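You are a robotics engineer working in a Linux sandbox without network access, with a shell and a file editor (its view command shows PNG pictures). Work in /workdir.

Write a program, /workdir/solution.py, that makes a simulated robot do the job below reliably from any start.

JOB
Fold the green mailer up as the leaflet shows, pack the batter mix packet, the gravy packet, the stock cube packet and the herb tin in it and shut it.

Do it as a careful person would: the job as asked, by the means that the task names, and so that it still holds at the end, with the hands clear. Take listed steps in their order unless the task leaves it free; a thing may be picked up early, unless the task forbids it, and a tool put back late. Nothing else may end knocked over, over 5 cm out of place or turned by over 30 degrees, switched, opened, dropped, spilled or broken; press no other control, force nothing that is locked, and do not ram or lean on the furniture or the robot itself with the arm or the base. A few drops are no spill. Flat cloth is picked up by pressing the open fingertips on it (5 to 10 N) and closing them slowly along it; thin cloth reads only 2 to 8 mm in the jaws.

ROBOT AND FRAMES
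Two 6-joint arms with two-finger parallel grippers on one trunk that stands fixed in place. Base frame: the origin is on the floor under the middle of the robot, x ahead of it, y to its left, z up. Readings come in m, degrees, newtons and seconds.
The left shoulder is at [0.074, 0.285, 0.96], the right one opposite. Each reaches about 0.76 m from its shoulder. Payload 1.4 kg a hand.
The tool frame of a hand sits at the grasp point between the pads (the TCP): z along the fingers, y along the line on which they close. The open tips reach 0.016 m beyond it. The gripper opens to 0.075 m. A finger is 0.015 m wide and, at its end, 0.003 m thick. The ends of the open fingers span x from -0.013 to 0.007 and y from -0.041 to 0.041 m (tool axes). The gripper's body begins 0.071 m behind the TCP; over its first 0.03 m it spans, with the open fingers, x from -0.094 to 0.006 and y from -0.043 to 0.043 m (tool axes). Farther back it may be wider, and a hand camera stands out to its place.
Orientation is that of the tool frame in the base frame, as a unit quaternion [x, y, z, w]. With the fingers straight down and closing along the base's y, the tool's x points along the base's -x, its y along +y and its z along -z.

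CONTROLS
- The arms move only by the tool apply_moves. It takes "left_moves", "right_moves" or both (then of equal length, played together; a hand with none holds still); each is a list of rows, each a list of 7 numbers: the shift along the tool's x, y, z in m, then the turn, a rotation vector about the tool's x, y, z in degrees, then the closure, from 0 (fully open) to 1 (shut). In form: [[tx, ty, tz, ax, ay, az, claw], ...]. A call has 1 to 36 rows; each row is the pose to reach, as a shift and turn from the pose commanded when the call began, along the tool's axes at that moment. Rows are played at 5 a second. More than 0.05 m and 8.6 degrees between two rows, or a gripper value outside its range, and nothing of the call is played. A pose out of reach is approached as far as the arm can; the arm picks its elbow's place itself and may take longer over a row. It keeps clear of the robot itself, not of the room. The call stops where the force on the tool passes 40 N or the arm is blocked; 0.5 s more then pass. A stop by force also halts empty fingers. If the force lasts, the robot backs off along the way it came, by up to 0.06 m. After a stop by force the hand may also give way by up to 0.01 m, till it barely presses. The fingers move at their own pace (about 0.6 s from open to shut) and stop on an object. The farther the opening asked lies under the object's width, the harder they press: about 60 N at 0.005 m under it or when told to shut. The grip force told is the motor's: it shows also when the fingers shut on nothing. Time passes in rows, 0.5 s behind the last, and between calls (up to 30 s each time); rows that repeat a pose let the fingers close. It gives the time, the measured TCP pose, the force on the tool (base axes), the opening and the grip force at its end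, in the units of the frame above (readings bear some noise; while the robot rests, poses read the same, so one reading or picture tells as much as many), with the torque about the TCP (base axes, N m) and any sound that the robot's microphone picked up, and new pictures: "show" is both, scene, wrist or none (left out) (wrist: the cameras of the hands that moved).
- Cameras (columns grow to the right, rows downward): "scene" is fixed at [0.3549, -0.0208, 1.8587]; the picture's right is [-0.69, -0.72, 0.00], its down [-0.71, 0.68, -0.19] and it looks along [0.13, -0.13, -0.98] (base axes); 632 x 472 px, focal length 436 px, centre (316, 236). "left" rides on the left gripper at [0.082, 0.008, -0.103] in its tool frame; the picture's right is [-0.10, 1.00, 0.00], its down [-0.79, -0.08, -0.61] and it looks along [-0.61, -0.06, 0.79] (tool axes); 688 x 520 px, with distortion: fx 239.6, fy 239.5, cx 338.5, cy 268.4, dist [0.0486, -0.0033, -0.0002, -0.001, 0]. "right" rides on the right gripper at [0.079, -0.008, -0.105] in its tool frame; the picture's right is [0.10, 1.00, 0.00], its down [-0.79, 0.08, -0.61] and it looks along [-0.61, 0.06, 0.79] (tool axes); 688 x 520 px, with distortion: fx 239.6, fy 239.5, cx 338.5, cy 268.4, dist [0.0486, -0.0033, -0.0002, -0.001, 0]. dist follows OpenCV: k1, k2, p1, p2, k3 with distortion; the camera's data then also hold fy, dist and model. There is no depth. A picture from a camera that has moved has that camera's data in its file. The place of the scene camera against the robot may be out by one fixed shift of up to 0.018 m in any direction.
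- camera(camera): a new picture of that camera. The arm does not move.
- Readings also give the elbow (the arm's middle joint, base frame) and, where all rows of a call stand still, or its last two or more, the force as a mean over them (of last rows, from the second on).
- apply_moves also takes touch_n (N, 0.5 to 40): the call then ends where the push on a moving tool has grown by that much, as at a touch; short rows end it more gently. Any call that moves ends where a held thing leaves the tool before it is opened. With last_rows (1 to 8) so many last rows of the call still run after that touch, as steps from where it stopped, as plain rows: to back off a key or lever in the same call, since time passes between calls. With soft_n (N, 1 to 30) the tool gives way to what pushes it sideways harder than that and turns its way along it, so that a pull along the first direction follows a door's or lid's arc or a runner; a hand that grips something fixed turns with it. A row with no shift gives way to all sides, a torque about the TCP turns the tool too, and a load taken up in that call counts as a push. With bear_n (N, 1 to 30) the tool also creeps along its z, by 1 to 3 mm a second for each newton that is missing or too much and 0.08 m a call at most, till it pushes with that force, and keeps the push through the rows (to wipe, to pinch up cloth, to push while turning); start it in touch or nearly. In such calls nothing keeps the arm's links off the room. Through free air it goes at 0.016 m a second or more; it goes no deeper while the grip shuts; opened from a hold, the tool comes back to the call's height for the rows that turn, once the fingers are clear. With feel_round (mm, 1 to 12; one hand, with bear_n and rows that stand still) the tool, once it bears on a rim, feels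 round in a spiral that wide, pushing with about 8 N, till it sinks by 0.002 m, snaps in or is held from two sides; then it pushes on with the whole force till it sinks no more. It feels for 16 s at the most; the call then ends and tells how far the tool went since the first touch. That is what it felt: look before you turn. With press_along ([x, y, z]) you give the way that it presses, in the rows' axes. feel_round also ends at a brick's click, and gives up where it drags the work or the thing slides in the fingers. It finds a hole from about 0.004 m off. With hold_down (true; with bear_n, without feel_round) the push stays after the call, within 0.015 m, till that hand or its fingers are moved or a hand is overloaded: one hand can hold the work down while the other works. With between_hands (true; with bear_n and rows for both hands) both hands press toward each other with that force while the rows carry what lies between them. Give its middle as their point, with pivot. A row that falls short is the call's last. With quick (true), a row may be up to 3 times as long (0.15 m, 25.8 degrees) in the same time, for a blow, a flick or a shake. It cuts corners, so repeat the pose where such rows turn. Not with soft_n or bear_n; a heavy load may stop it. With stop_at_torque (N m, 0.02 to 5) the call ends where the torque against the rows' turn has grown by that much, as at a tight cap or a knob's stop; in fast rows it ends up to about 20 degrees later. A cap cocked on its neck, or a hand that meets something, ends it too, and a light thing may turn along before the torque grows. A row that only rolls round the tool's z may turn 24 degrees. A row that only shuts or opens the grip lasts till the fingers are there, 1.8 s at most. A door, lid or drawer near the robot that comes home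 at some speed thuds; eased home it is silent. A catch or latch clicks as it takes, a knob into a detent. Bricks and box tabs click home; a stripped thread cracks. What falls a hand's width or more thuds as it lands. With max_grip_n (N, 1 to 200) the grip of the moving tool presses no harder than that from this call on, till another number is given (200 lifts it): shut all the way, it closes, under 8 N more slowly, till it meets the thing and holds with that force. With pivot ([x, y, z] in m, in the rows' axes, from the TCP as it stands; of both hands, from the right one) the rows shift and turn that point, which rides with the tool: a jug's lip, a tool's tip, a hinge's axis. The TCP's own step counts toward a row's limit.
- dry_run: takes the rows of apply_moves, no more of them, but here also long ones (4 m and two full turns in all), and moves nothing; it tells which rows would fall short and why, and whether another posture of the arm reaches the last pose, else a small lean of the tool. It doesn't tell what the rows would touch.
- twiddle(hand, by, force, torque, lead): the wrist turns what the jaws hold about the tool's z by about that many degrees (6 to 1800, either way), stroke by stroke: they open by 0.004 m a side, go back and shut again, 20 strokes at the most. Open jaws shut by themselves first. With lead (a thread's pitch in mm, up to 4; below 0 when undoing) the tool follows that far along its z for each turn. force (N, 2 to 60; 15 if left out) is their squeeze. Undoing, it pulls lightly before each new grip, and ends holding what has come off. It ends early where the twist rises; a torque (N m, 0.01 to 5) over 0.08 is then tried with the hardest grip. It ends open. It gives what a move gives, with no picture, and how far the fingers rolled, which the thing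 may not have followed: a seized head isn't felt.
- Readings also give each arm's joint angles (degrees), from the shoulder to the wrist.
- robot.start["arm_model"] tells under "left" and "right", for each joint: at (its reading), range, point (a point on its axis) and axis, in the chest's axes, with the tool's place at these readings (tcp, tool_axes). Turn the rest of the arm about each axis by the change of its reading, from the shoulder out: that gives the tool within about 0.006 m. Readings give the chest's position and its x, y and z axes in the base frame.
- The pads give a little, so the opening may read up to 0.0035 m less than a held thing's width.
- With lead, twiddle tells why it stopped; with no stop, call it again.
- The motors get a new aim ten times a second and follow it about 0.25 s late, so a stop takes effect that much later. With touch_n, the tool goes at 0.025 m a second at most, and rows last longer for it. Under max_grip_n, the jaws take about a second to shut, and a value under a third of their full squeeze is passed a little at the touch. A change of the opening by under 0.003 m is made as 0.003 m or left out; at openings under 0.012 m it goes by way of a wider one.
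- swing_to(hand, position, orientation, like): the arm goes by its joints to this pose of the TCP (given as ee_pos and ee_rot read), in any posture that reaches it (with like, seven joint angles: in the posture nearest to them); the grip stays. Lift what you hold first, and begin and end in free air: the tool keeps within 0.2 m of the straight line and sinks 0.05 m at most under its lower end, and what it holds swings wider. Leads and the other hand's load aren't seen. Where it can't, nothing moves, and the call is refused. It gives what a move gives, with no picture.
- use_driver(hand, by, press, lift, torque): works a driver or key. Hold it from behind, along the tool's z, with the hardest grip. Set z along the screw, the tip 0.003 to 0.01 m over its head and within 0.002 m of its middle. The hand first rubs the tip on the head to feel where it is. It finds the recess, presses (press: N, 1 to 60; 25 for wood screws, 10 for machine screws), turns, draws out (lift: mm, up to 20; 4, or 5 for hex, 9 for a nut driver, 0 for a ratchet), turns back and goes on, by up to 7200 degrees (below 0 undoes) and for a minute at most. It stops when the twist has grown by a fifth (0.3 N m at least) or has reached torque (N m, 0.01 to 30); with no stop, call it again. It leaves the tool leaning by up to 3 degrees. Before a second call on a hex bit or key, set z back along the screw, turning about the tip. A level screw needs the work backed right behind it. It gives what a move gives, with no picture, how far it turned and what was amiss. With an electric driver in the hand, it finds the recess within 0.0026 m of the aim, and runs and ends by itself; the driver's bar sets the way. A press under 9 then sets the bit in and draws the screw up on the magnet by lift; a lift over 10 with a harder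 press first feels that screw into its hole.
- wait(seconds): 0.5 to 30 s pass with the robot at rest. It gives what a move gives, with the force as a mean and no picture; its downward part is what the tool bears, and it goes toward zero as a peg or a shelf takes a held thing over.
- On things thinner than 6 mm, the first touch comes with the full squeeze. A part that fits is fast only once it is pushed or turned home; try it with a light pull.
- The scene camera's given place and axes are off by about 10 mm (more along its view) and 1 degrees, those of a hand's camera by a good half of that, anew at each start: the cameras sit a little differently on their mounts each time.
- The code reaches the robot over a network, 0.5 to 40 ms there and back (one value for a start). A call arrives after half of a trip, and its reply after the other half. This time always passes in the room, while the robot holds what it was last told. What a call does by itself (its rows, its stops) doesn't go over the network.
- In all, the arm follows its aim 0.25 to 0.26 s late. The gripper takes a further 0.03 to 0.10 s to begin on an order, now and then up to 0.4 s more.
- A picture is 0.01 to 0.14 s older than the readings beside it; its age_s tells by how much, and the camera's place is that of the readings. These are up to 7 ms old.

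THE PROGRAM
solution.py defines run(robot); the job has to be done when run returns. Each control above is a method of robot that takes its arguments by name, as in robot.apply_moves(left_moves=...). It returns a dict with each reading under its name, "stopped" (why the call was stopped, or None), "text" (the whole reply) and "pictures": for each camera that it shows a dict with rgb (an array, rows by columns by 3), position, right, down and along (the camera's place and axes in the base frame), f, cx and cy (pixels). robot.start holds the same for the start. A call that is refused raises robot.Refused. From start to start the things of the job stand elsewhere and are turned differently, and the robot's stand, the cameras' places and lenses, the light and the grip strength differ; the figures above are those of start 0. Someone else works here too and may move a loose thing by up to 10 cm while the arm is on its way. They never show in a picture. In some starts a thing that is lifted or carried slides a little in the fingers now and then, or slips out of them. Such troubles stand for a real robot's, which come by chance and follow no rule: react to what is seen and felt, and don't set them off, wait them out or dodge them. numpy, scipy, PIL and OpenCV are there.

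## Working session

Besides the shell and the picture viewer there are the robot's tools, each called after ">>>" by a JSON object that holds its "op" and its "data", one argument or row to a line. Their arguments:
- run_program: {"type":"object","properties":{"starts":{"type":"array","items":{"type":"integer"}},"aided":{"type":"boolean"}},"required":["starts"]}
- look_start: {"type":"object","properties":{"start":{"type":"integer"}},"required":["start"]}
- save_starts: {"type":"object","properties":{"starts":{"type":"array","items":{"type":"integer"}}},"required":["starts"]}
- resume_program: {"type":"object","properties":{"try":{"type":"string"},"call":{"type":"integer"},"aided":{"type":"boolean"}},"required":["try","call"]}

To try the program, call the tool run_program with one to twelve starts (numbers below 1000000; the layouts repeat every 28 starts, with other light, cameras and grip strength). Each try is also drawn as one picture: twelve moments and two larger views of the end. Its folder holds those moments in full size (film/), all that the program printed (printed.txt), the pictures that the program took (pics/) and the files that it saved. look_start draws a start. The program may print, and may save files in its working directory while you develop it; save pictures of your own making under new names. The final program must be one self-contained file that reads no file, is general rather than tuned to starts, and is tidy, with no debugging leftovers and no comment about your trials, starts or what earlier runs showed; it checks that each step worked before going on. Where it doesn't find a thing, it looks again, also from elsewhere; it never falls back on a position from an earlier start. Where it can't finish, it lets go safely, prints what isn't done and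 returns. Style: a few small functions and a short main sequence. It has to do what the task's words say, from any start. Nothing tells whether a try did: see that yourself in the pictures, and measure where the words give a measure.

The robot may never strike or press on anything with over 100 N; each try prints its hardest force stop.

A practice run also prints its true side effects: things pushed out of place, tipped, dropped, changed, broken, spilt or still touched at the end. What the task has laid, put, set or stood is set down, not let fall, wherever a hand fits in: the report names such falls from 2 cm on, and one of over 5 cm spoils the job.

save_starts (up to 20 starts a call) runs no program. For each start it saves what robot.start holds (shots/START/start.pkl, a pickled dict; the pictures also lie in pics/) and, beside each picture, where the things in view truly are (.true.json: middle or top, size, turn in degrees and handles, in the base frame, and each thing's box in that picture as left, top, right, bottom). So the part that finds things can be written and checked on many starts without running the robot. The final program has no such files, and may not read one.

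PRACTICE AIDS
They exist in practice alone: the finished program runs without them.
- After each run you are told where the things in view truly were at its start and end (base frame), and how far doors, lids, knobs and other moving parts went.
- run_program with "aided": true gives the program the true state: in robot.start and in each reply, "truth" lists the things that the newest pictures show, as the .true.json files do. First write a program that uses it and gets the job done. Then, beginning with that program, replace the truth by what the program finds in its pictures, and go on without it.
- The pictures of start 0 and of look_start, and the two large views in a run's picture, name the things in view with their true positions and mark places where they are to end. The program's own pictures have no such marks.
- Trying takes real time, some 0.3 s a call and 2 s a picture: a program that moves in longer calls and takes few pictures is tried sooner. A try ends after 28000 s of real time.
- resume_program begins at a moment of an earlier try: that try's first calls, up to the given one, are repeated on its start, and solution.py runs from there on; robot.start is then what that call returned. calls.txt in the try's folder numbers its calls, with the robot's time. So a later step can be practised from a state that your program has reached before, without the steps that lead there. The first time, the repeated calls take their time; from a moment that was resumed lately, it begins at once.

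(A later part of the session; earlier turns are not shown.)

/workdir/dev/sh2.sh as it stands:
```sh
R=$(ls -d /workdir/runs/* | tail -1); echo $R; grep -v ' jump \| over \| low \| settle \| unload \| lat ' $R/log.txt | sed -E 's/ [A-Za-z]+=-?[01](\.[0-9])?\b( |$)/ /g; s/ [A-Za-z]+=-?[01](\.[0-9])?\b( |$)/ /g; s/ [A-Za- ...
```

```bash
cd /workdir; cat dev/boxm.py dev/kin.py dev/cam.py dev/col.py; cat dev/sh3.sh; ls runs/087_start21 runs/086_start21; cat runs/086_start21/log.txt | cut -c1-260; cat runs/087_start21/log.txt | cut -c1-260
```

```text
import numpy as np, cv2
from kin import *
def mirror(P): return [(-x,y) for x,y in P[::-1]]
def sym(P): return P+mirror(P)
EAR=[(105,69),(162,69),(166,73),(166,113.5),(141,126),(105,128.5)]
WING=[(96.5,133),(112,139),(125,149),(140,167),(152.3,188),(152.3,234),(96.5,254)]
# name: parent, hinge point, direction from hinge into the panel, outline
PAN={'base':(None,None,None,sym([(108,-66.5),(108,66.5)])),
 'F':('base',(0,-66.5),(0,-1),sym([(0,-120.5),(7.4,-123.6),(10.5,-131),(105,-131),(105,-66.5)])),
 'B':('base',(0,66.5),(0,1),sym([(105,66.5),(105,131)])),
 'Lid':('B',(0,131),(0,1),sym([(96.5,131),(96.5,260.7)])),
 'Tuck':('Lid',(0,260.7),(0,1),sym([(92,260.7),(92,299),(89,309),(82,316),(72,319)]))}
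for s,n in((1,'R'),(-1,'L')):
    m=lambda P:[(s*x,y) for x,y in (P if s>0 else P[::-1])]
    PAN[n+'Fe']=('F',(s*105,0),(s,0),m([(x,-y) for x,y in EAR[::-1]]))
    PAN[n+'Be']=('B',(s*105,0),(s,0),m(EAR))
    PAN[n+'W']=('Lid',(s*96.5,0),(s,0),m(WING))
    PAN[n+'O']=('base',(s*108,0),(s,0),m([(108,-67.3),(173.3,-67.3),(173.3,67.3),(108,67.3)]))
    PAN[n+'T']=(n+'O',(s*173.3,0),(s,0),m([(173.3,-63),(180,-63),(180,63),(173.3,63)]))
    PAN[n+'I']=(n+'T',(s*180,0),(s,0),m([(180,-63),(243,-60),(243,60),(180,63)]))
def place(ang):
    "panel -> (R,t): flat coordinates (z=0 at mid-plane) to mailer frame"
    T={}
    for n,(par,h,d,_) in PAN.items():
        if par is None: T[n]=(np.eye(3),np.array([0,0,1.5])); continue
        R0,t0=T[par]; h=np.array([*h,0.]); Rh=rv(np.cross([*d,0],[0,0,1])*ang.get(n,0)); T[n]=(R0@Rh,t0+R0@(h-Rh@h))
    return T
def poly_dist(P,xy):
    P=np.array(P,float); A=P; Bq=np.roll(P,-1,0); d=Bq-A; w=xy[:,None]-A[None]
    t=np.clip((w*d).sum(-1)/((d*d).sum(-1)+1e-9),0,1); e=np.linalg.norm(w-t[...,None]*d,axis=-1).min(1)
    ins=(((A[:,1]>xy[:,None,1])!=(Bq[:,1]>xy[:,None,1]))&(xy[:,None,0]<A[:,0]+d[:,0]*w[...,1]/(d[:,1]+1e-12))).sum(1)%2==1
    return np.where(ins,0,e)
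def card_dist(pts,rad,ang):
    out={}
    for n,(R,t) in place(ang).items():
        L=(pts-t)@R; out[n]=np.hypot(poly_dist(PAN[n][3],L[:,:2]),L[:,2])-1.5-rad
    return out
def cloud(g):
    "gripper spheres in the tool frame (mm): points, radii, part (0 finger, 1 rest)"
    P=[]
    for z in np.arange(16,-72,-4.):
        x0=np.interp(z,[-71,-54,-16,16],[-70,-58,-30,-8]); x1=np.interp(z,[-54,-16,16],[6,5,2]); th=np.interp(z,[-54,-16,16],[21,6,1.5])
        for x in np.linspace(x0,x1,int((x1-x0)/6)+2):
            for s in(1,-1): P+=[(x,s*g/2,z,0,0),(x,s*(g/2+th),z,0,0)]
    for z in(-71,-81,-91,-101):
        for x in np.linspace(-94,6,18):
            for y in np.linspace(-43,43,15):
                if z==-71 or abs(y)==43 or x in(-94,6): P.append((x,y,z,0,1))
    for z in np.arange(-110,-200,-15): P.append((-44,0,z,36,1))
    P+=[(82,0,-110,25,1),(55,0,-105,15,1),(30,0,-100,15,1),(-44,0,-205,48,1)]
    P=np.array(P,float); return P[:,:3],P[:,3],P[:,4]
CL={}
def clearance(tip,R,ang,g=0,pt=(-3,0,16),skip=12):
    "smallest distances (finger beyond skip mm from the tip, rest) with the panel's name"
    if g not in CL: CL[g]=cloud(g)
    P,r,part=CL[g]; W=np.array(tip)+(P-pt)@R.T; D=card_dist(W,r,ang); D['table']=W[:,2]-r; res=[]
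    for m in((part==0)&(P[:,2]<16-skip),part==1):
        k=min(D,key=lambda n:D[n][m].min()); res.append((k,int(round(D[k][m].min()))))
    return res
import numpy as np
from scipy.spatial.transform import Rotation as Rot
np.set_printoptions(precision=4,suppress=True,linewidth=200)
def rv(v): return Rot.from_rotvec(np.radians(v)).as_matrix()
def rx(a): return rv([a,0,0])
def ry(a): return rv([0,a,0])
def rz(a): return rv([0,0,a])
DOWN=np.diag([-1.,1,-1])
LO=np.array([-148,-88,2,-88,2,-118.]); HI=np.array([173,118,175,88,178,118.])
Q0=np.array([0,0,90,90,90,0.])
def chain(hand):
    s=1 if hand=='left' else -1
    P=np.array([[.06,.3*s,-.0409],[.08,.3*s,0],[.08,.3*s,.264],[.325,.3*s,.324],[.3645,.3*s,.25],[.325,.3*s,.2147]])+[0,0,.96]
    A=np.array([[0,0,-s],[0,1,0],[0,1,0],[0,1,0],[s,0,0],[0,0,s]],float)
    return P,A,np.array([.281,.3*s,.0837+.96])
def rod(a,t):
    K=np.array([[0,-a[2],a[1]],[a[2],0,-a[0]],[-a[1],a[0],0]]); return np.eye(3)+np.sin(t)*K+(1-np.cos(t))*K@K
def fk(hand,q,full=False):
    P,A,tcp=chain(hand); R=np.eye(3); t=np.zeros(3); ps=[];ax=[]
    for i in range(6):
        ps.append(R@P[i]+t); ax.append(R@A[i])
        Ri=rod(A[i],np.radians(q[i]-Q0[i])); t=t+R@(P[i]-Ri@P[i]); R=R@Ri
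    p=R@tcp+t
    if full: return p,R@DOWN,np.array(ps),np.array(ax)
    return p,R@DOWN
def jac(hand,q):
    p,R,ps,ax=fk(hand,q,True)
    return np.r_[np.cross(ax,p-ps).T,ax.T]
def ik(hand,p,R,q=None):
    s=1 if hand=='left' else -1
    if q is None:
        az=np.degrees(np.arctan2(p[1]-.3*s,p[0]-.06)); q=np.array([-s*az,40,90,40,90,0.])
    q=np.array(q,float)
    for it in range(60):
        pp,RR,ps,ax=fk(hand,q,True)
        e=np.r_[p-pp,0.2*Rot.from_matrix(R@RR.T).as_rotvec()]
        if np.linalg.norm(e)<1e-5: break
        J=np.r_[np.cross(ax,pp-ps).T,0.2*ax.T]
        d=np.degrees(J.T@np.linalg.solve(J@J.T+1e-4*np.eye(6),e)); d*=min(1,20/np.abs(d).max())
        q=np.clip(q+d,LO,HI)
    return q,np.linalg.norm(e)
def q6(r,h): return np.delete(np.array(r[h+'_joint angles']),2)
def grav(h,q):
    p,R,ps,ax=fk(h,q,True)
    ms=[(1.2,(ps[1]+ps[2])/2,2),(1.0,(ps[2]+ps[3])/2,3),(0.45,ps[4],4),(0.4,ps[5],5),(0.6,p+R@[-0.04,0,-0.11],6)]
    return np.array([sum(m*9.81*np.cross(c-ps[i],[0,0,-1])@ax[i] for m,c,l in ms if l>i) for i in range(6)])
import numpy as np, cv2
def cam_pose(p): return np.array(p['position'],float),np.array([p['right'],p['down'],p['along']],float).T
def intr(p):
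    return np.array([[p['f'],0,p['cx']],[0,p.get('fy',p['f']),p['cy']],[0,0,1.]]),np.array(p.get('dist',np.zeros(5)),float)
def proj(p,X,pose=None):
    c,R=pose or cam_pose(p); Y=(np.asarray(X,float)-c)@R; z=np.maximum(Y[...,2],1e-3); x,y=Y[...,0]/z,Y[...,1]/z
    K,d=intr(p); r2=np.minimum(x*x+y*y,6); k=1+d[0]*r2+d[1]*r2**2
    xd=x*k+2*d[2]*x*y+d[3]*(r2+2*x*x); yd=y*k+d[2]*(r2+2*y*y)+2*d[3]*x*y
    return np.stack([K[0,0]*xd+K[0,2],K[1,1]*yd+K[1,2]],-1)
def rectify(p,o,M,pose=None,x=(-.27,.27),y=(-.16,.35),res=0.0005,z=0.003):
    X,Y=np.meshgrid(np.arange(x[0],x[1],res),np.arange(y[1],y[0],-res))
    uv=proj(p,o+np.stack([X,Y,np.full_like(X,z)],-1)@M.T,pose).astype(np.float32)
    return cv2.remap(p['rgb'],uv[...,0],uv[...,1],cv2.INTER_CUBIC)
def ray(p,uv,pose=None):
    c,R=pose or cam_pose(p); K,d=intr(p)
    n=cv2.undistortPoints(np.array(uv,float).reshape(-1,1,2),K,d).reshape(-1,2); v=np.c_[n,np.ones(len(n))]@R.T
    return c,v/np.linalg.norm(v,axis=1,keepdims=True)
def onplane(p,uv,z,pose=None):
    c,v=ray(p,uv,pose); return c+v*((z-c[2])/v[:,2:])
import pickle
from kin import *
CAP,XC=pickle.load(open('/workdir/dev/caps.pkl','rb'))
def frames(h,q):
    P,A,tcp=chain(h); R=np.eye(3); t=np.zeros(3); out=[]
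    for i in range(6):
        Ri=rod(A[i],np.radians(q[i]-Q0[i])); t=t+R@(P[i]-Ri@P[i]); R=R@Ri; out.append((R,R@P[i]+t))
    out[5]=(R@DOWN,R@tcp+t); return out
def segs(h,q,c):
    Fr=frames(h,q); A=[];B=[];r=[]
    for k,(l,_,_,_,f) in enumerate(CAP):
        a,b,rr=XC[7*k:7*k+3],XC[7*k+3:7*k+6],XC[7*k+6]; R,t=Fr[l]
        for s in ((1,-1) if f else (1 if h=='left' else -1,)):
            m=np.array([1,s,1]); o=np.array([0,f*s*0.0375*(1-c),0]); A.append(t+R@(a*m+o)); B.append(t+R@(b*m+o)); r.append(rr)
    return np.array(A),np.array(B),np.array(r)
def segdist(a,b,c,d):
    u=(b-a)[:,None]; v=(d-c)[None]; w=a[:,None]-c[None]
    A=(u*u).sum(-1)+1e-12;Bq=(u*v).sum(-1);C=(v*v).sum(-1)+1e-12;Dq=(u*w).sum(-1);E=(v*w).sum(-1)
    s=np.clip((Bq*E-C*Dq)/(A*C-Bq*Bq+1e-14),0,1); t=np.clip((Bq*s+E)/C,0,1); s=np.clip((Bq*t-Dq)/A,0,1)
    return np.linalg.norm(w+s[...,None]*u-t[...,None]*v,axis=-1)
def gap(ql,qr,cl=1,cr=1):
    a,b,r=segs('left',ql,cl); c,d,r2=segs('right',qr,cr); return (segdist(a,b,c,d)-r[:,None]-r2).min()
bash /workdir/dev/sh2.sh ${1:-60} | sed -E 's/ [A-Za-z]+=-?0\.[0-9]//g; s/ [RL](Fe|Be|O|T|I)=[0-9.]+//g'
runs/086_start21:
c2_left.pkl
c2_left.png
c2_right.pkl
c2_right.png
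c2_scene.pkl
c2_scene.png
c3_left.pkl
c3_left.png
c3_right.pkl
c3_right.png
c3_scene.pkl
c3_scene.png
c4_left.pkl
c4_left.png
c4_right.pkl
c4_right.png
c4_scene.pkl
c4_scene.png
calls.txt
film
film.png
h0_left.pkl
h0_left.png
h0_right.pkl
h0_right.png
h0_scene.pkl
h0_scene.png
log.txt
pics
printed.txt
solution.py
st

runs/087_start21:
c2_left.pkl
c2_left.png
c2_right.pkl
c2_right.png
c2_scene.pkl
c2_scene.png
c3_left.pkl
c3_left.png
c3_right.pkl
c3_right.png
c3_scene.pkl
c3_scene.png
c4_left.pkl
c4_left.png
c4_right.pkl
c4_right.png
c4_scene.pkl
c4_scene.png
c5_left.pkl
c5_left.png
c5_right.pkl
c5_right.png
c5_scene.pkl
c5_scene.png
calls.txt
film
film.png
log.txt
pics
printed.txt
solution.py
st
#537 goto | r(162 22.5 105.8) e(2 -2 -4) r(0 -1 0) F(0 -3 1) g0 | M(0 0 1 y0 t0) F=89.7 B=89.3 Lid=-1.1 Tuck=-1.1 LW=83.7 RW=87.9 RBe=89.6 RO=89.6 RT=81.6 RI=97.7  
#540 over | r(107 28.1 79.3) e(-1 3 1) r(1 0 0) F(1 -1 1) g0 | M(0 0 1 y0 t0) F=89.7 B=89.3 Lid=-1.1 Tuck=-1.1 LW=83.7 RW=87.9 RBe=89.6 RO=89.6 RT=81.6 RI=97.7  
#543 land | r(106 25.6 68.8) e(1 1 1) r(0 0 0) F(2 -1 5) g0 | M(0 0 1 y0 t0) F=89.7 B=89.3 Lid=-1.1 Tuck=-1.1 LW=83.7 RW=87.9 RBe=89.6 RO=89.7 RT=81.6 RI=97.7  
#544 hold | r(108 23.8 64.1) e(3 -1 -4) r(0 -1 0) F(1 1 20) g0 | M(0 0 1 y0 t0) F=89.7 B=89.4 Lid=-1.1 Tuck=-1.1 LW=83.7 RW=87.9 RBe=89.6 RO=89.7 RT=81.6 RI=97.7  
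#545 both | l(-57 93.8 283.0) e(1 -1 2) r(0 0 0) F(0 -1 -1) g0 | r(108 23.8 64.1) e(3 -1 -4) r(0 -1 0) F(1 0 18) g0 | M(0 0 1 y0 t0) F=89.7 B=89.4 Lid=-1.1 Tuck=-1.1 LW=83.7 RW=87.9 RFe=89.6 RO=89.7 RT=81.6 RI=97.7  
#549 pre | l(34 94.1 235.8) e(-1 3 0) r(1 0 0) F(0 0 1) g0 | M(0 0 1 y0 t0) F=89.7 B=89.5 Lid=-0.3 Tuck=-1.1 LW=83.7 RW=87.9 RFe=89.6 RO=89.8 RT=81.6 RI=97.7  
#552 lid16 | l(35 16.7 229.7) e(0 -4 -2) r(-1 0 0) F(1 5 1) g0 | M(0 0 1 y0 t0) F=89.7 B=91.2 Lid=17.6 Tuck=4 LW=83.7 RW=87.9 RFe=89.6 RO=89.8 RT=81.6 RI=97.7  
#554 lid32 | l(33 -21.2 211.5) e(-2 2 -1) r(0 0 0) F(0 4 0) g0 | M(0 0 1 y0 t0) F=89.7 B=91.2 Lid=30.9 Tuck=4 LW=86 RW=87.9 RFe=89.6 RO=89.8 RT=81.6 RI=97.7  
#559 lid62 | l(36 -84.9 149.2) e(1 0 1) r(0 0 0) F(0 0 2) g0 | M(0 0 2 y0 t0) F=89.7 B=91.2 Lid=60.3 Tuck=3.9 LW=88.4 RW=88.5 RFe=89.6 RO=89.8 RT=81.6 RI=97.7  
#563 lid88 | l(36 -106.3 73.3) e(1 -1 0) r(0 0 0) F(0 1 2) g0 | M(0 0 1 y0 t0) F=89.7 B=91.2 Lid=86.4 Tuck=3.9 RW=89 LFe=89.6 RFe=89.6 RO=89.8 RT=81.6 RI=97.7  
#564 both | l(36 -106.3 73.2) e(1 -1 -1) r(0 0 0) F(1 -1 2) g0 | r(108 23.8 64.0) e(3 -1 -4) r(-1 -1 0) F(1 0 20) g0 | M(0 0 1 y0 t0) F=89.7 B=91.2 Lid=86.4 Tuck=3.9 RW=89 RFe=89.6 RO=89.8 LT=82.4 RT=81.6 LI=96.9 RI=97.7  
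#567 tuck20 | l(35 -103.1 60.8) e(0 1 -1) r(0 0 0) F(-1 -4 8) g0 | M(0 0 1 y0 t0) F=90.2 B=91.2 Lid=87.8 Tuck=17.5 RW=89.1 RFe=89.6 RO=89.9 LT=82.4 RT=81.6 LI=96.9 RI=97.7  
#569 tuck45 | l(36 -97.0 51.4) e(1 0 1) r(0 0 -1) F(-1 -7 5) g0 | M(0 0 1 y0 t0) F=91.2 B=91.1 Lid=87.5 Tuck=35.8 RW=89.1 RFe=89.6 RO=89.9 LT=82.4 RT=81.6 LI=96.9 RI=97.7  
#570 tuck60 | l(36 -96.8 50.9) e(1 -6 0) r(-1 0 0) F(0 -7 3) g0 | M(0 0 1 y0 t0) F=91.2 B=91.1 Lid=87.4 Tuck=36.7 RW=89.1 RFe=89.6 RO=89.9 LT=82.4 RT=81.6 LI=96.9 RI=97.7  
#574 tuck88 | l(35 -57.9 81.0) e(0 16 1) r(3 0 1) F(0 1 0) g0 | M(-1 1 1 y0 t0) F=90.8 B=90.4 Lid=84.6 Tuck=16.2 RW=89 RFe=89.6 RO=89.9 LT=82.4 RT=81.6 LI=96.9 RI=97.7  
#576 tuck96 | l(35 -63.8 97.2) e(0 2 1) r(1 0 0) F(0 0 0) g0 | M(-1 1 1 y0 t0) F=90.7 B=90.9 Lid=76.2 Tuck=16.2 RW=88.9 RFe=89.6 RO=89.9 LT=82.4 RT=81.6 LI=96.9 RI=97.7  
#578 tuck116 | l(38 -53.6 96.3) e(3 -2 3) r(0 -1 0) F(-1 -2 0) g0 | M(-1 1 1 y0 t0) F=90.7 B=90.9 Lid=76.9 Tuck=16.1 RW=88.9 RFe=89.6 RO=90 LT=82.4 RT=81.6 LI=96.9 RI=97.7  
#579 both | l(38 -52.2 96.5) e(3 0 3) r(0 -1 0) F(0 -2 1) g0 | r(108 24.0 63.9) e(3 -1 -4) r(0 -1 0) F(1 0 21) g0 | M(-1 1 1 y0 t0) F=90.7 B=90.9 Lid=76.8 Tuck=16.1 RW=88.9 RO=90 RT=81.6 RI=97.7  
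#583 enter | l(39 -52.4 74.6) e(4 8 2) r(2 -1 1) F(0 0 2) g0 | M(-1 1 1 y0 t0) F=90.6 B=91.2 Lid=86.4 Tuck=16.1 RW=89.1 RO=90 RT=81.6 RI=97.7  
#584 both | l(39 -52.5 74.5) e(4 8 2) r(2 -1 1) F(0 0 2) g0 | r(108 24.0 63.9) e(3 -1 -4) r(0 -1 0) F(1 -1 20) g0 | M(-1 1 1 y0 t0) F=90.6 B=91.2 Lid=86.4 Tuck=16.1 RW=89.1 LO=89.6 RO=90 LT=82.4 RT=81.6 LI=96.9 RI=97.7  
#585 off | l(39 -75.0 80.3) e(4 11 3) r(2 -1 0) F(0 2 0) g0 | M(-1 1 1 y0 t0) F=90.6 B=91.2 Lid=83.2 Tuck=16 RW=89 LO=89.6 RO=90 LT=82.4 RT=81.6 LI=96.9 RI=97.7  
#586 off | l(7 -88.0 147.5) e(2 -2 0) r(0 0 0) F(0 0 -1) g0 | M(-1 1 1 y0 t0) F=90.6 B=91.2 Lid=57.8 Tuck=16 RW=88.7 LO=89.6 RO=90 LT=82.4 RT=81.6 LI=96.9 RI=97.7  
#587 both | l(7 -88.3 147.4) e(2 -2 0) r(0 0 0) F(1 0 -1) g0 | r(107 24.0 63.9) e(2 -1 -4) r(0 -1 0) F(1 -1 21) g0 | M(-1 1 1 y0 t0) F=90.6 B=91.2 Lid=57.8 Tuck=16 LW=88.3 RW=88.7 LFe=89.6 RO=90 LT=82.4 RT=81.6 RI=97.7  
#571 tuck57 | l(36 -93.3 47.2) e(1 -2 6) r(0 -1 0) F(-1 -8 10) g0 | M(0 0 1 y0 t0) F=91.2 B=91.2 Lid=87 Tuck=45.5 LW=89 RW=89.1 RBe=89.6 RO=89.9 RT=81.6 RI=97.7  
#572 tuck76 | l(37 -91.8 42.8) e(2 -11 1) r(-2 -1 -1) F(0 -10 8) g0 | M(0 0 1 y0 t0) F=91.2 B=91.2 Lid=86.7 Tuck=52.1 LW=89 RW=89.1 RBe=89.6 RO=89.9 RT=81.6 RI=97.7  
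#575 tuck89 | l(31 -70.7 64.1) e(-4 4 -4) r(0 1 0) F(-1 -4 1) g0 | M(-2 11 1 y-5 t0) F=91.2 B=89.9 Lid=88.2 Tuck=36 LW=89 RW=89.1 RBe=89.6 RO=89.9 RT=81.6 RI=97.7  
#578 tuck98 | l(39 -52.0 97.0) e(4 13 1) r(3 0 0) F(1 0 0) g0 | M(-2 11 1 y-5 t0) F=90.7 B=91 Lid=76.4 Tuck=25.6 LW=88.8 RW=88.9 RBe=89.6 RO=90 RT=81.6 RI=97.7  
#580 tuck116 | l(38 -51.4 96.4) e(3 0 3) r(0 -1 0) F(0 -1 1) g0 | M(-2 11 1 y-5 t0) F=90.7 B=91 Lid=76.6 Tuck=25.6 LW=88.8 RW=88.9 RBe=89.6 RO=90 RT=81.6 RI=97.7  
#581 both | l(38 -51.0 96.4) e(3 1 3) r(0 -1 0) F(-1 -2 0) g0 | r(107 25.6 63.7) e(2 1 -4) r(0 -1 -1) F(1 0 19) g0 | M(-2 11 1 y-5 t0) F=90.7 B=91 Lid=76.6 Tuck=25.6 RW=88.9 RO=90 LT=82.4 RT=81.6 RI=97.7  
#582 enter | l(37 -52.5 88.6) e(2 1 1) r(0 -1 0) F(0 -2 1) g0 | M(-2 11 1 y-5 t0) F=90.6 B=91 Lid=80.2 Tuck=25.6 RW=89 RO=90 LT=82.4 RT=81.6 RI=97.7  
#583 enter | l(38 -52.2 82.7) e(3 3 2) r(0 -1 0) F(-1 -1 2) g0 | M(-2 11 1 y-5 t0) F=90.6 B=91 Lid=83 Tuck=25.6 RW=89 RO=90 LT=82.4 RT=81.6 RI=97.7  
#584 enter | l(38 -53.7 75.8) e(3 5 1) r(1 -1 0) F(0 -1 0) g0 | M(-2 11 1 y-5 t0) F=90.6 B=91.2 Lid=85.9 Tuck=25.6 RW=89.1 RO=90 LT=82.4 RT=81.6 RI=97.7  
#585 enter | l(38 -54.5 72.3) e(3 6 0) r(1 -1 1) F(0 1 2) g0 | M(-2 11 1 y-5 t0) F=90.6 B=91.2 Lid=87.6 Tuck=25.6 RW=89.1 RO=90 LT=82.4 RT=81.6 RI=97.7  
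#586 both | l(38 -54.5 72.3) e(3 6 0) r(1 -1 1) F(-1 0 2) g0 | r(107 25.6 63.7) e(2 1 -4) r(0 -1 -1) F(1 -1 20) g0 | M(-3 11 1 y-5 t0) F=90.6 B=91.2 Lid=87.6 Tuck=25.6 RW=89.1 RFe=89.7 RO=90 LT=82.4 RT=81.6 LI=96.9 RI=97.7  
#587 off | l(36 -81.4 78.3) e(1 4 1) r(1 0 0) F(1 2 0) g0 | M(-3 11 1 y-5 t0) F=90.6 B=91.2 Lid=81.6 Tuck=24.8 RW=89 RFe=89.7 RO=90.1 LT=82.4 RT=81.6 LI=96.9 RI=97.7  
#588 off | l(3 -87.3 145.2) e(-2 -1 -2) r(0 0 0) F(1 0 -1) g0 | M(-3 11 1 y-5 t0) F=90.6 B=91.2 Lid=56.9 Tuck=24.8 RW=88.7 RFe=89.7 RO=90.1 LT=82.4 RT=81.6 LI=96.9 RI=97.7  
#589 both | l(2 -88.2 145.2) e(-3 -2 -2) r(0 0 0) F(0 0 0) g0 | r(107 25.6 63.7) e(2 1 -4) r(0 -1 -1) F(0 -1 19) g0 | M(-3 11 1 y-5 t0) F=90.6 B=91.1 Lid=56.9 Tuck=24.8 LW=88.3 RW=88.7 LFe=89.6 RO=90.1 LT=82.4 RT=81.6 RI=97.7  
#590 over | l(-5 -40.8 136.4) e(0 -1 1) r(0 0 -1) F(1 0 1) g0 | M(-3 11 1 y-5 t0) F=90.6 B=90.9 Lid=57.5 Tuck=24.9 LW=88.3 RW=88.7 LFe=89.6 RO=90.1 LT=82.4 RT=81.6 RI=97.7  
#594 down | l(-4 -44.8 83.7) e(1 0 -1) r(0 0 0) F(-1 0 2) g0 | M(-3 11 1 y-5 t0) F=90.6 B=91.1 Lid=81.8 Tuck=24.9 LW=88.9 RW=89 LFe=89.6 RO=90.1 LT=82.4 RT=81.6 RI=97.7  
#596 down | l(-5 -45.4 71.1) e(0 0 3) r(0 0 0) F(0 -1 6) g0 | M(-3 11 1 y-5 t0) F=90.6 Lid=87.6 Tuck=23.7 LW=89 RW=89.1 LFe=89.6 RO=90.2 LT=82.4 RT=81.6 LI=96.9 RI=97.7  
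#597 press | l(-6 -45.2 70.2) e(-1 0 2) r(0 0 0) F(-2 -3 16) g0 | M(-3 11 1 y-5 t0) F=90.5 Lid=87.8 Tuck=18.8 LW=89 RW=89.1 LFe=89.6 RO=90.3 LT=82.4 RT=81.6 LI=96.9 RI=97.7  
#598 press | l(-6 -45.6 69.6) e(-1 -1 2) r(0 0 0) F(-3 -2 23) g0 | M(-3 11 1 y-5 t0) F=90.5 Lid=87.9 Tuck=15.6 LW=89 RW=89.1 LFe=89.6 RO=90.3 LT=82.4 RT=81.6 LI=96.9 RI=97.7  
#599 release | l(-124 -47.8 157.1) e(1 -3 -1) r(0 -1 0) F(0 1 -1) g0 | M(-3 11 1 y-5 t0) F=90.7 B=91.2 Lid=56.6 Tuck=19.5 LW=88.3 RW=88.9 LFe=89.6 RO=90.4 LT=82.4 RT=81.6 RI=97.7  
#600 release | r(186 5.6 128.4) e(1 1 0) r(0 0 0) F(-1 3 -1) g0 | M(-3 11 1 y-5 t0) Lid=56.6 Tuck=19.5 LW=88.3 RW=88.3 LFe=89.6 LO=89.6 RO=89.6 LT=82.4 RT=81.6 LI=96.9 RI=97.7  
#601 both | l(-124 -48.6 156.9) e(1 -4 -1) r(-1 -1 0) F(0 0 -1) g0 | r(186 5.1 128.3) e(1 0 0) r(0 0 0) F(0 2 -1) g0 | M(-3 11 1 y-5 t0) F=90.7 Lid=56.6 Tuck=19.5 LW=88.3 RW=88.3 LO=89.6 RO=89.6 LT=82.4 RT=81.6 LI=96.9 RI=97.7  
#602 wait | l(-124 -48.6 156.9) e(1 -4 -1) r(-1 -1 0) F(1 1 -1) g0 | r(186 5.0 128.3) e(1 0 0) r(0 0 0) F(0 2 0) g0 | M(-3 11 1 y-5 t0) F=90.7 Lid=56.6 Tuck=19.5 LW=88.3 RW=88.3 LO=89.6 RO=89.6 LT=82.4 RT=81.6 LI=96.9 RI=97.7  
#603 both | l(-124 -48.6 156.9) e(1 -4 -1) r(-1 -1 0) F(1 0 -1) g0 | r(186 5.0 128.3) e(1 0 0) r(0 0 0) F(0 2 0) g0 | M(-3 11 1 y-5 t0) F=90.7 Lid=56.6 Tuck=19.5 LW=88.3 RW=88.3 LO=89.6 RO=89.6 LT=82.4 RT=81.6 LI=96.9 RI=97.7  
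```

```bash
cd /workdir; cat dev/plan.py dev/mock.py dev/mont.py dev/errfit.py dev/fit0.py; sed -n 219,228p dev/ops.py; tail -9 dev/ops.py
```

```text
import os,sys; os.makedirs('/tmp/mock',exist_ok=True); os.chdir('/tmp/mock'); sys.path.insert(0,'/workdir/dev')
from lib import *
from boxm import clearance
POSES=((.355,.12),(.36,.163),(.355,.25),(.415,.12),(.415,.25))
def Q(h,P,R,o=(0.36,0.163),yaw=-90,y=0,N=0,m=5,pc=0.006):
    M=rz(yaw); R=M@R; pt=TIP+[0,y/1000,0]; q,e=ik(h,np.array([*o,.74])+M@np.array(P)/1000-R@pt,R)
    p,RR,ps,ax=fk(h,q,True); qc=q+np.degrees(np.cross(ax,p+RR@pt-ps)@[0,0,-N]/KP)
    return q if e<1e-3 and all(np.all(x>LO+m) and np.all(x<HI-m) and clear(h,x)>pc for x in(q,qc)) else None
def ok(h,P,R,**k): return ''.join('-' if Q(h,P,R,o=o,**k) is None else 'x' for o in POSES)
from boxm import place,card_dist,cloud,CL
def onp(n,x,y,off,ang):
    "point of panel n at flat (x,y), off mm toward its inner face"
    R,t=place(ang)[n]; return R@np.array([x,y,off])+t
def clr(tip,R,ang,g=0,y=0,skip=12,free=()):
    if g not in CL: CL[g]=cloud(g)
    P,r,part=CL[g]; W=np.array(tip)+(P-[-3,y,16])@R.T; D=card_dist(W,r,ang); D['table']=W[:,2]-r
    fing=(part==0)&(P[:,2]<16-skip); body=part==1
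    return min([(D[k][body].min(),k+'/b') for k in D]+[(D[k][fing].min(),k) for k in D if k not in free])
def orients(rolls=range(0,360,30),tilts=(15,30,45),azs=range(0,360,30)):
    return [(r,0,0) for r in rolls]+[(r,a,t) for r in rolls for t in tilts for a in azs]
def scan(h,samples,O,N=0,free=(),need=3,skip=12):
    "samples: (P,angles[,g,y]); returns [(clearance,name,orientation,q per pose per sample)]"
    out=[]
    for o in O:
        R=lean(*o); c=(999,''); 
        if Q(h,samples[0][0],R,N=N) is None: continue
        for s in samples:
            c=min(c,clr(s[0],R,s[1],*s[2:],free=free,skip=skip))
            if c[0]<need: break
        if c[0]<need: continue
        qs=[]
        for p in POSES:
            qs.append([Q(h,s[0],R,o=p,N=N,y=s[3] if len(s)>3 else 0) for s in (samples[0],samples[len(samples)//2],samples[-1])])
            if any(q is None for q in qs[-1]): break
        else: out.append((round(c[0]),c[1],o,qs))
    return sorted(out,key=lambda x:-x[0])
def pgap(ql,qr,cl=1,cr=1): return round(1000*min(gap(a,b,cl,cr) for A,Bq in zip(ql,qr) for a,b in zip(A,Bq) if a is not None and b is not None))
def top(L,n=12): print(len(L),' '.join(f'{c}{k}{o}'.replace(' ','') for c,k,o,_ in L[:n]))
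def slerp(Ra,Rb,f): return Ra@rv(f*Rot.from_matrix(Ra.T@Rb).as_rotvec(degrees=True))
def clr2(s,R,own,allow=12):
    "own panel may be met by the finger: counts with a bonus"
    tip,ang=s[:2]; g=s[2] if len(s)>2 else 0; y=s[3] if len(s)>3 else 0
    if g not in CL: CL[g]=cloud(g)
    P,r,part=CL[g]; W=np.array(tip)+(P-[-3,y,16])@R.T; D=card_dist(W,r,ang); D['table']=W[:,2]-r
    fing=(part==0)&(P[:,2]<4); body=part==1
    return min([(D[k][body].min(),k+'/b') for k in D]+[(D[k][fing].min()+(allow if k in own else 0),k) for k in D])
def one(h,s,R,own,need,N=0):
    y=s[3] if len(s)>3 else 0
    if Q(h,s[0],R,N=N,y=y) is None: return None
    c=clr2(s,R,own)
    if c[0]<need: return None
    qs=[]
    for p in POSES:
        qs.append(Q(h,s[0],R,o=p,N=N,y=y))
        if qs[-1] is None: return None
    return c,qs
def scan2(h,S,O,own,need=12,maxturn=110,most=250):
    ends=[[(o,r) for o in O for r in [one(h,s,lean(*o),own,need)] if r] for s in(S[0],S[-1])]
    print('ends',len(ends[0]),len(ends[1]))
    pairs=[]
    for a,ra in ends[0]:
        for b,rb in ends[1]:
            t=np.degrees(Rot.from_matrix(lean(*a).T@lean(*b)).magnitude())
            if t<=maxturn: pairs.append((t/8-min(ra[0][0],rb[0][0],20),t,a,b,ra,rb))
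    pairs.sort(key=lambda x:x[0]); out=[]
    for _,t,a,b,ra,rb in pairs[:most]:
        rs=[ra]
        for i in range(1,len(S)-1):
            rs.append(one(h,S[i],slerp(lean(*a),lean(*b),i/(len(S)-1)),own,need))
            if rs[-1] is None: break
        else:
            rs.append(rb); c=min(r[0] for r in rs); out.append((round(c[0]),c[1],(a,b,round(t)),list(zip(*[r[1] for r in rs]))))
    return sorted(out,key=lambda x:-x[0]+x[2][2]/20)
from boxm import poly_dist,PAN
def dense(W,step=4,turn=4):
    out=[]
    for (P0,R0),(P1,R1) in zip(W,W[1:]):
        P0,P1=np.array(P0,float),np.array(P1,float)
        n=int(1+max(np.linalg.norm(P1-P0)/step,np.degrees(Rot.from_matrix(R0.T@R1).magnitude())/turn))
        out+=[(P0+k/n*(P1-P0),slerp(R0,R1,k/n)) for k in range(n)]
    return out+[(np.array(W[-1][0],float),W[-1][1])]
def fine(g):
    P=[]
    for z in np.arange(16,-60,-2.):
        x0=np.interp(z,[-71,-54,-16,16],[-70,-58,-30,-8]); x1=np.interp(z,[-54,-16,16],[6,5,2]); th=np.interp(z,[-54,-16,16],[21,6,1.5])
        for x in np.linspace(x0,x1,int((x1-x0)/3)+2):
            for s in(1,-1): P+=[(x,s*(g/2+th),z)]+([(x,s*(g/2+th*f),z) for f in(0,.33,.66)] if x in(x0,x1) else [])
    return np.array(P)
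FINE=fine(0)
def pdist(n,W,ang):
    R,t=place(ang)[n]; L=(W-t)@R; m=np.abs(L[:,2])<12
    return np.hypot(poly_dist(PAN[n][3],L[m,:2]),L[m,2]).min()-1.5 if m.any() else 9
def sweep(h,W,ang,n,off=(0,0,0),full=True):
    "pushes panel n quasi-statically; returns E along the way, least clearance, IK"
    ang=dict(ang); ang.setdefault(n,0); Es=[]; c=(99,''); D=dense(W,2,2); bad=set()
    for i,(P,R) in enumerate(D):
        X=P+off+(FINE-[-3,0,16])@R.T
        while pdist(n,X,ang)<0.3 and ang[n]<180: ang[n]+=1
        Es.append(ang[n])
        if full and (i%6==0 or i==len(D)-1):
            k=clr(P+off,R,ang,free=(n,),skip=0); c=min(c,(round(k[0]),k[1],i*100//len(D)))
            if i%12==0 or i==len(D)-1: bad|={(j,i*10//len(D)) for j,p in enumerate(POSES) if Q(h,P,R,o=p) is None}
    return [Es[int(f*(len(Es)-1))] for f in np.linspace(0,1,9)],int(np.diff(Es).max()),c,sorted(bad)
"""offline kinematic check of solution.py: python3 dev/mock.py START"""
import sys,os,pickle,json,runpy,numpy as np
sys.path.insert(0,'/workdir/dev')
from kin import *
class Mock:
    class Refused(Exception): pass
    def __init__(s,st):
        s.start=pickle.load(open(f'/workdir/shots/{st}/start.pkl','rb'))
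        s.truth=json.load(open(f'/workdir/shots/{st}/pics/000_scene.true.json'))['things']; s.start['truth']=s.truth
        if len(sys.argv)>2:
            s.start.update(pickle.load(open(sys.argv[2],'rb'))); s.truth=s.start['truth']
        s.q={h:q6(s.start,h) for h in('left','right')}; s.P={h:fk(h,s.q[h]) for h in s.q}; s.c={h:0 for h in s.q}; s.t=0; s.n=0
    def reply(s):
        r=dict(s.start); r['clock']=s.t
        for h in s.q:
            p,R=fk(h,s.q[h]); r[h+'_ee_pos']=list(p); r[h+'_ee_rot']=list(Rot.from_matrix(R).as_quat()); r[h+'_joint angles']=list(np.insert(s.q[h],2,0)); r[h+'_finger_gap']=0.075*(1-s.c[h])
        return r
    def apply_moves(s,**kw):
        s.n+=1
        for h in s.q:
            rows=kw.get(h+'_moves')
            if rows is None: continue
            assert 1<=len(rows)<=36
            p0,R0=s.P[h]; worst=0
            for row in rows:
                p,R=p0+R0@np.array(row[:3]),R0@rv(row[3:6])
                if np.linalg.norm(p-s.P[h][0])>0.05*(3 if kw.get('quick') else 1) or Rot.from_matrix(R.T@s.P[h][1]).magnitude()>np.radians(8.6*(3 if kw.get('quick') else 1)): print('ROW TOO LONG',s.n,h)
                assert 0<=row[6]<=1
                s.q[h],e=ik(h,p,R,s.q[h]); s.P[h]=(p,R); s.c[h]=row[6]
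                if e>worst: worst=e; wq=s.q[h]
            if worst>0.001: print('short',s.n,h,round(worst,4),wq.round())
        s.t+=0.5+0.2*len(rows or kw.get('left_moves')); return s.reply()
    def swing_to(s,hand,position,orientation,like=None):
        s.n+=1; s.P[hand]=(np.array(position),Rot.from_quat(orientation).as_matrix()); s.q[hand],e=ik(hand,*s.P[hand],None if like is None else np.delete(like,2))
        if e>0.001: print('swing short',s.n,hand,round(e,4),s.q[hand].round())
        return s.reply()
    def wait(s,seconds): s.n+=1; return s.reply()
    def camera(s,camera): s.n+=1; return {'pictures':{camera:s.start['pictures'][camera]},'truth':s.truth}
os.makedirs('/tmp/mock',exist_ok=True); os.chdir('/tmp/mock')
if os.path.exists('log.txt'): os.remove('log.txt')
m=Mock(int(sys.argv[1])); runpy.run_path('/workdir/solution.py')['run'](m); print('mock done',m.n,'calls',round(m.t),'s')
import sys
from PIL import Image
out,cols,sc=sys.argv[1],int(sys.argv[2]),float(sys.argv[3]); ims=[]
for f in sys.argv[4:]:
    crop=None; rot=False
    if f.endswith('^'): rot=True; f=f[:-1]
    if '@' in f: f,c=f.split('@'); crop=tuple(map(int,c.split(',')))
    im=Image.open(f).convert('RGB')
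    if crop: im=im.crop(crop)
    if rot: im=im.rotate(180)
    ims.append(im.resize((int(im.width*sc),int(im.height*sc)),Image.LANCZOS))
w,h=max(i.width for i in ims),max(i.height for i in ims)
W=Image.new('RGB',(w*cols,h*((len(ims)+cols-1)//cols)))
for k,i in enumerate(ims): W.paste(i,(w*(k%cols),h*(k//cols)))
W.save('/workdir/view/'+out+'.png')
from fit0 import *
poses=pickle.load(open('poses.pkl','rb'))
o=np.array([0.4135,0.092,0.74]); M=rz(-101.5)
def grav(h,q):
    p,R,ps,ax=fk(h,q,True)
    ms=[(1.2,(ps[1]+ps[2])/2,2),(1.0,(ps[2]+ps[3])/2,3),(0.45,ps[4],4),(0.4,ps[5],5),(0.6,p+R@[-0.04,0,-0.11],6)]
    return np.array([sum(m*9.81*np.cross(c-ps[i],[0,0,-1])@ax[i] for m,c,l in ms if l>i) for i in range(6)])
for h in('left','right'):
    D=[];prev=None
    for k in range(22):
        p,r,t=pickle.load(open(f'/workdir/runs/008_start21/c_{h}_{k}.pkl','rb'))
        q=q6(r,h); P=np.array(r[h+'_ee_pos']); R=Rot.from_quat(r[h+'_ee_rot']).as_matrix(); q,_=ik(h,P,R,q); c,Rc=cam_pose(p)
        pose=poses[h,k][0]
        D.append((q,R.T@(c-P),R.T@Rc,o+M@pose[0],M@pose[1],np.sign(q-prev) if prev is not None else np.zeros(6),grav(h,q))); prev=q
    print('mount',np.mean([d[1] for d in D],0),np.std([d[1] for d in D],0))
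    for use in ([],['g'],['d'],['s'],['g','s'],['g','d','s']):
        def f(x,pr=True):
            E=[]
            for q,cm,Rm,c,Rc,dr,g in D:
                dq=x[:6]+('g' in use)*x[12:18]*g+('d' in use)*x[18:24]*dr+('s' in use)*x[24:30]*np.tanh(g/0.05)
                P,R=fk(h,q+dq); cc=P+R@(cm+x[6:9]/1000); RR=R@rv(x[9:12])@Rm
                tipv=Rm.T@(np.array([0,0,.016])-cm)
                E.append(np.r_[((cc+RR@tipv)-(c+Rc@tipv))*1000,Rot.from_matrix(RR@Rc.T).as_rotvec(degrees=True)*3])
            E=np.array(E)
            return np.r_[E.ravel(),x[:6]/3,x[6:9]/4,x[9:12]/1,x[12:]/1] if pr else E
        s=least_squares(f,np.zeros(30)); E=f(s.x,False)
        print(h,use,'rms',np.sqrt((E**2).mean(0)).round(2),'\n   off',s.x[:6].round(2),'cam',s.x[6:12].round(1),'g',s.x[12:18].round(2),'d',s.x[18:24].round(2),'s',s.x[24:].round(2))
    print(np.array([d[6] for d in D]).round(1)[:6])
import numpy as np, cv2, pickle
from scipy.optimize import least_squares
from scipy.ndimage import map_coordinates
from cam import *; from kin import *
HALF=[(0,-120.5),(5,-122),(9,-125.5),(10.5,-131),(105,-131),(105,-128.5),(141,-126),(166,-112),(166,-72),(105,-69),(105,-66.5),(176,-66.5),(176,-63),(243,-60),(243,60),(176,63),(176,66.5),(105,66.5),(105,69),(166,72),(166,112),(141,126),(105,128.5),(105,131),(96.5,131),(96.5,133),(112,139),(125,149),(140,167),(153,188),(153,232),(96.5,254),(96.5,261),(92,261),(92,299),(89,309),(82,316),(72,319),(0,319)]
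def samples(half=None,step=5):
    H=np.array(half or HALF,float); P=np.r_[H,H[::-1]*[-1,1]]; pts=[];nrm=[]
    for a,b in zip(P[:-1],P[1:]):
        L=np.linalg.norm(b-a)
        if L<8: continue
        n=int(L//step); t=(b-a)/L
        for k in range(n):
            m=a+(b-a)*(k+.5)/n
            if 63.5<abs(m[1])<73 and 100<abs(m[0])<166 and abs(t[0])>.9: continue
            if abs(m[0])>240 and 22<abs(m[1])<50: continue
            pts.append(m); nrm.append([t[1],-t[0]])
    return np.c_[np.array(pts)/1000,np.full(len(pts),0.003)],np.c_[np.array(nrm),np.zeros(len(pts))]
def greenness(rgb):
    f=cv2.GaussianBlur(rgb.astype(np.float32),(0,0),0.7); return (f[...,1]-f[...,0])/(f[...,1]+f[...,0]+20)
def match(p,g,pose,X,N,rad):
    u=proj(p,X,pose); T=np.cross([0,0,1],N); t=proj(p,X+T*0.001,pose)-u; sc=np.linalg.norm(t,axis=1); t/=sc[:,None]+1e-9
    n=np.c_[t[:,1],-t[:,0]]; n*=np.sign(np.sum(n*(proj(p,X+N*0.001,pose)-u),1))[:,None]
    H,W=g.shape; ok=((X-pose[0])@pose[1][:,2]>0.03)&(u[:,0]>4)&(u[:,0]<W-5)&(u[:,1]>4)&(u[:,1]<H-5)
    s=np.arange(-rad-8,rad+8.01,0.5); S=u[:,None]+s[None,:,None]*n[:,None]
    v=map_coordinates(g,[S[...,1],S[...,0]],order=1,mode='nearest')
    k=16; i=np.arange(k,len(s)-k)
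    d=v[:,i-2]-v[:,i+2]
    good=(v[:,i-5]>0.08)&(np.minimum(v[:,i+8],v[:,i+15])<-0.03)
    d=np.where(good,d,0)*(1-0.3*np.abs(s[i])/rad); j=d.argmax(1); r=np.arange(len(j)); ok&=d[r,j]>0.04
    jj=j+k; w=np.stack([np.maximum(v[r,jj+m-1]-v[r,jj+m+1],0) for m in range(-3,4)],1)**2; off=s[jj]+0.5*(w@np.arange(-3,4))/(w.sum(1)+1e-9)
    return ok,u+off[:,None]*n,n
def fitpose(p,pose,X,N,rads=(30,20,12,6,4,3)):
    g=greenness(p['rgb']); c,R=pose
    for rad in rads:
        ok,m,n=match(p,g,(c,R),X,N,rad)
        if ok.sum()<15: return None,0,0
        f=lambda x:np.r_[np.sum((proj(p,X[ok],(c+x[:3],rv(x[3:])@R))-m[ok])*n[ok],1),x[:3]/0.02,x[3:]/4]
        s=least_squares(f,np.zeros(6),loss='soft_l1' if rad>10 else 'cauchy',f_scale=max(0.5,rad/6),x_scale=[.001]*3+[.3]*3); c,R=c+s.x[:3],rv(s.x[3:])@R
    e=s.fun[:-6]; return (c,R),int((abs(e)<1.5).sum()),np.median(abs(e))
if __name__=='__main__':
    from PIL import Image
    o=np.array([0.4135,0.092,0.74]); M=rz(-101.5); X,N=samples(); out={}; acc=[];ws=[]
    for h in('left','right'):
        for k in range(22):
            p,r,t=pickle.load(open(f'/workdir/runs/008_start21/c_{h}_{k}.pkl','rb'))
            c,R=cam_pose(p); p0=(M.T@(c-o),M.T@R); pose,n,e=fitpose(p,p0,X,N)
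            if pose is None: print(h,k,'fail'); continue
            print(h,k,n,round(e,2),((pose[0]-p0[0])*1000).round(1),Rot.from_matrix(pose[1]@p0[1].T).as_rotvec(degrees=True).round(1))
            out[h,k]=(pose,n,e)
    pickle.dump(out,open('/workdir/dev/poses.pkl','wb'))
    b.mv('down',step=12,track=3,left=(P,R,None)); b.mv('touch',step=5,fstep=2,left=(arc(F0)[0],None,None,(0,5,0)))
    for a0,a1 in((F0+5,45),(55,85),(95,110),(118,top)): b.mv(f'arc{a1}',step=10,track=2,cap=5,left=[arc(a,np.interp(a,[30,60,100,140],[7,4,3,5])) for a in np.linspace(a0,a1,4)])
    b.wait(4); b.mv('back',step=15,fstep=3,left=[arc(a) for a in(120,100,85,70)]+[(arc(70)[0]+np.array([0,-5,50]),None,None)])
    release(b,'right',(30,-20,110)); b.o=b.frame()[0]
def edge_lift(b,s,holder,Y=-10,f=8,top=42):
    h='left' if s<0 else 'right'; b.use(h,0); R=lean(90,90+90*s,10); X=np.array([s,1,1]); F0=b.F[holder].copy()
    goto(b,h,X*(262,Y,90),R,1); b.mv('over',**{h:(X*(260,Y,14),None,None)})
    b.mv('down',step=5,track=2,cap=1,**{h:[(X*(260,Y,0),None,None),(None,None,None,(0,0,-2))]}); z=b.tipm(h)[0][2]
    b.mv('in',step=4,fstep=2,**{h:[(X*(246,Y,z),None,None,X*(-2,0,-2)),(None,None,None,X*(-f,0,-1.5))],holder:[(None,None,None),(None,None,None,F0+X*(f*.6,0,0))]})
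    x=s*b.tipm(h)[0][0]
        b.mv(f'tuck{W[-1][1]}',step=6,track=2,hold=0,cap=4,fstep=2.5,left=[tk2(*w) for w in W])
    b.both('c2')
    b.mv('enter',step=4,track=2,cap=3,verbose=True,left=[tk2(64,114,5,dz=-1),tk2(72,108,5,t=34,dz=-2)]); b.both('c3')
    b.mv('off',fstep=3,left=(b.aim['left'][0]+[0,-25,5],None,None,(0,0,0)))
    b.mv('off',left=(b.aim['left'][0]+[-30,0,70],None,None)); b.both('c4')
    R=lean(180,0,10)
    b.mv('over',left=((-5,-40,135),R,1)); b.mv('down',step=6,track=3,left=[((-5,-45,85),R,1,(0,0,-2))]); b.mv('down',step=5,track=3,left=[((-5,-45,68),R,1,(0,0,-3))])
    for f in(8,16): b.mv('press',fstep=3,keep=True,left=(None,None,None,(0,0,-f)))
    release(b,'left',(-120,0,90)); release(b,'right',(80,-20,60)); b.both('c5'); b.wait(20); b.both()
```

View /workdir/start0/pics/000_scene.png

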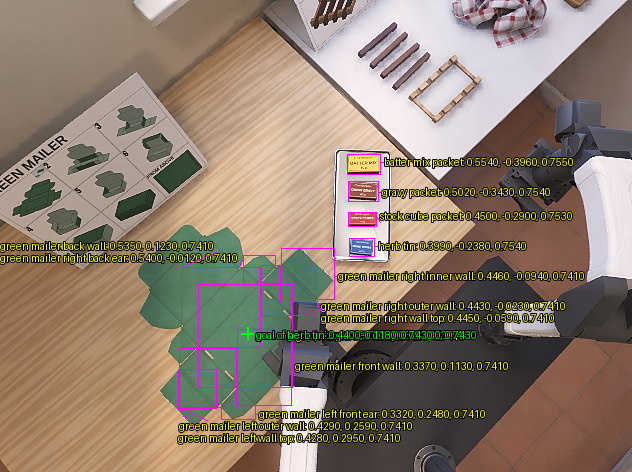

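```bash
cd /workdir; python3 dev/mont.py h0 2 0.9 runs/086_start21/h0_scene.png runs/086_start21/h0_left.png^ runs/087_start21/c5_left.png^ runs/087_start21/c5_right.png^; ls runs/086_start21/film
```

```text
00_769s.png
01_778s.png
02_778s.png
03_789s.png
04_807s.png
05_807s.png
06_820s.png
07_820s.png
08_825s.png
09_829s.png
10_829s.png
11_829s.png
```

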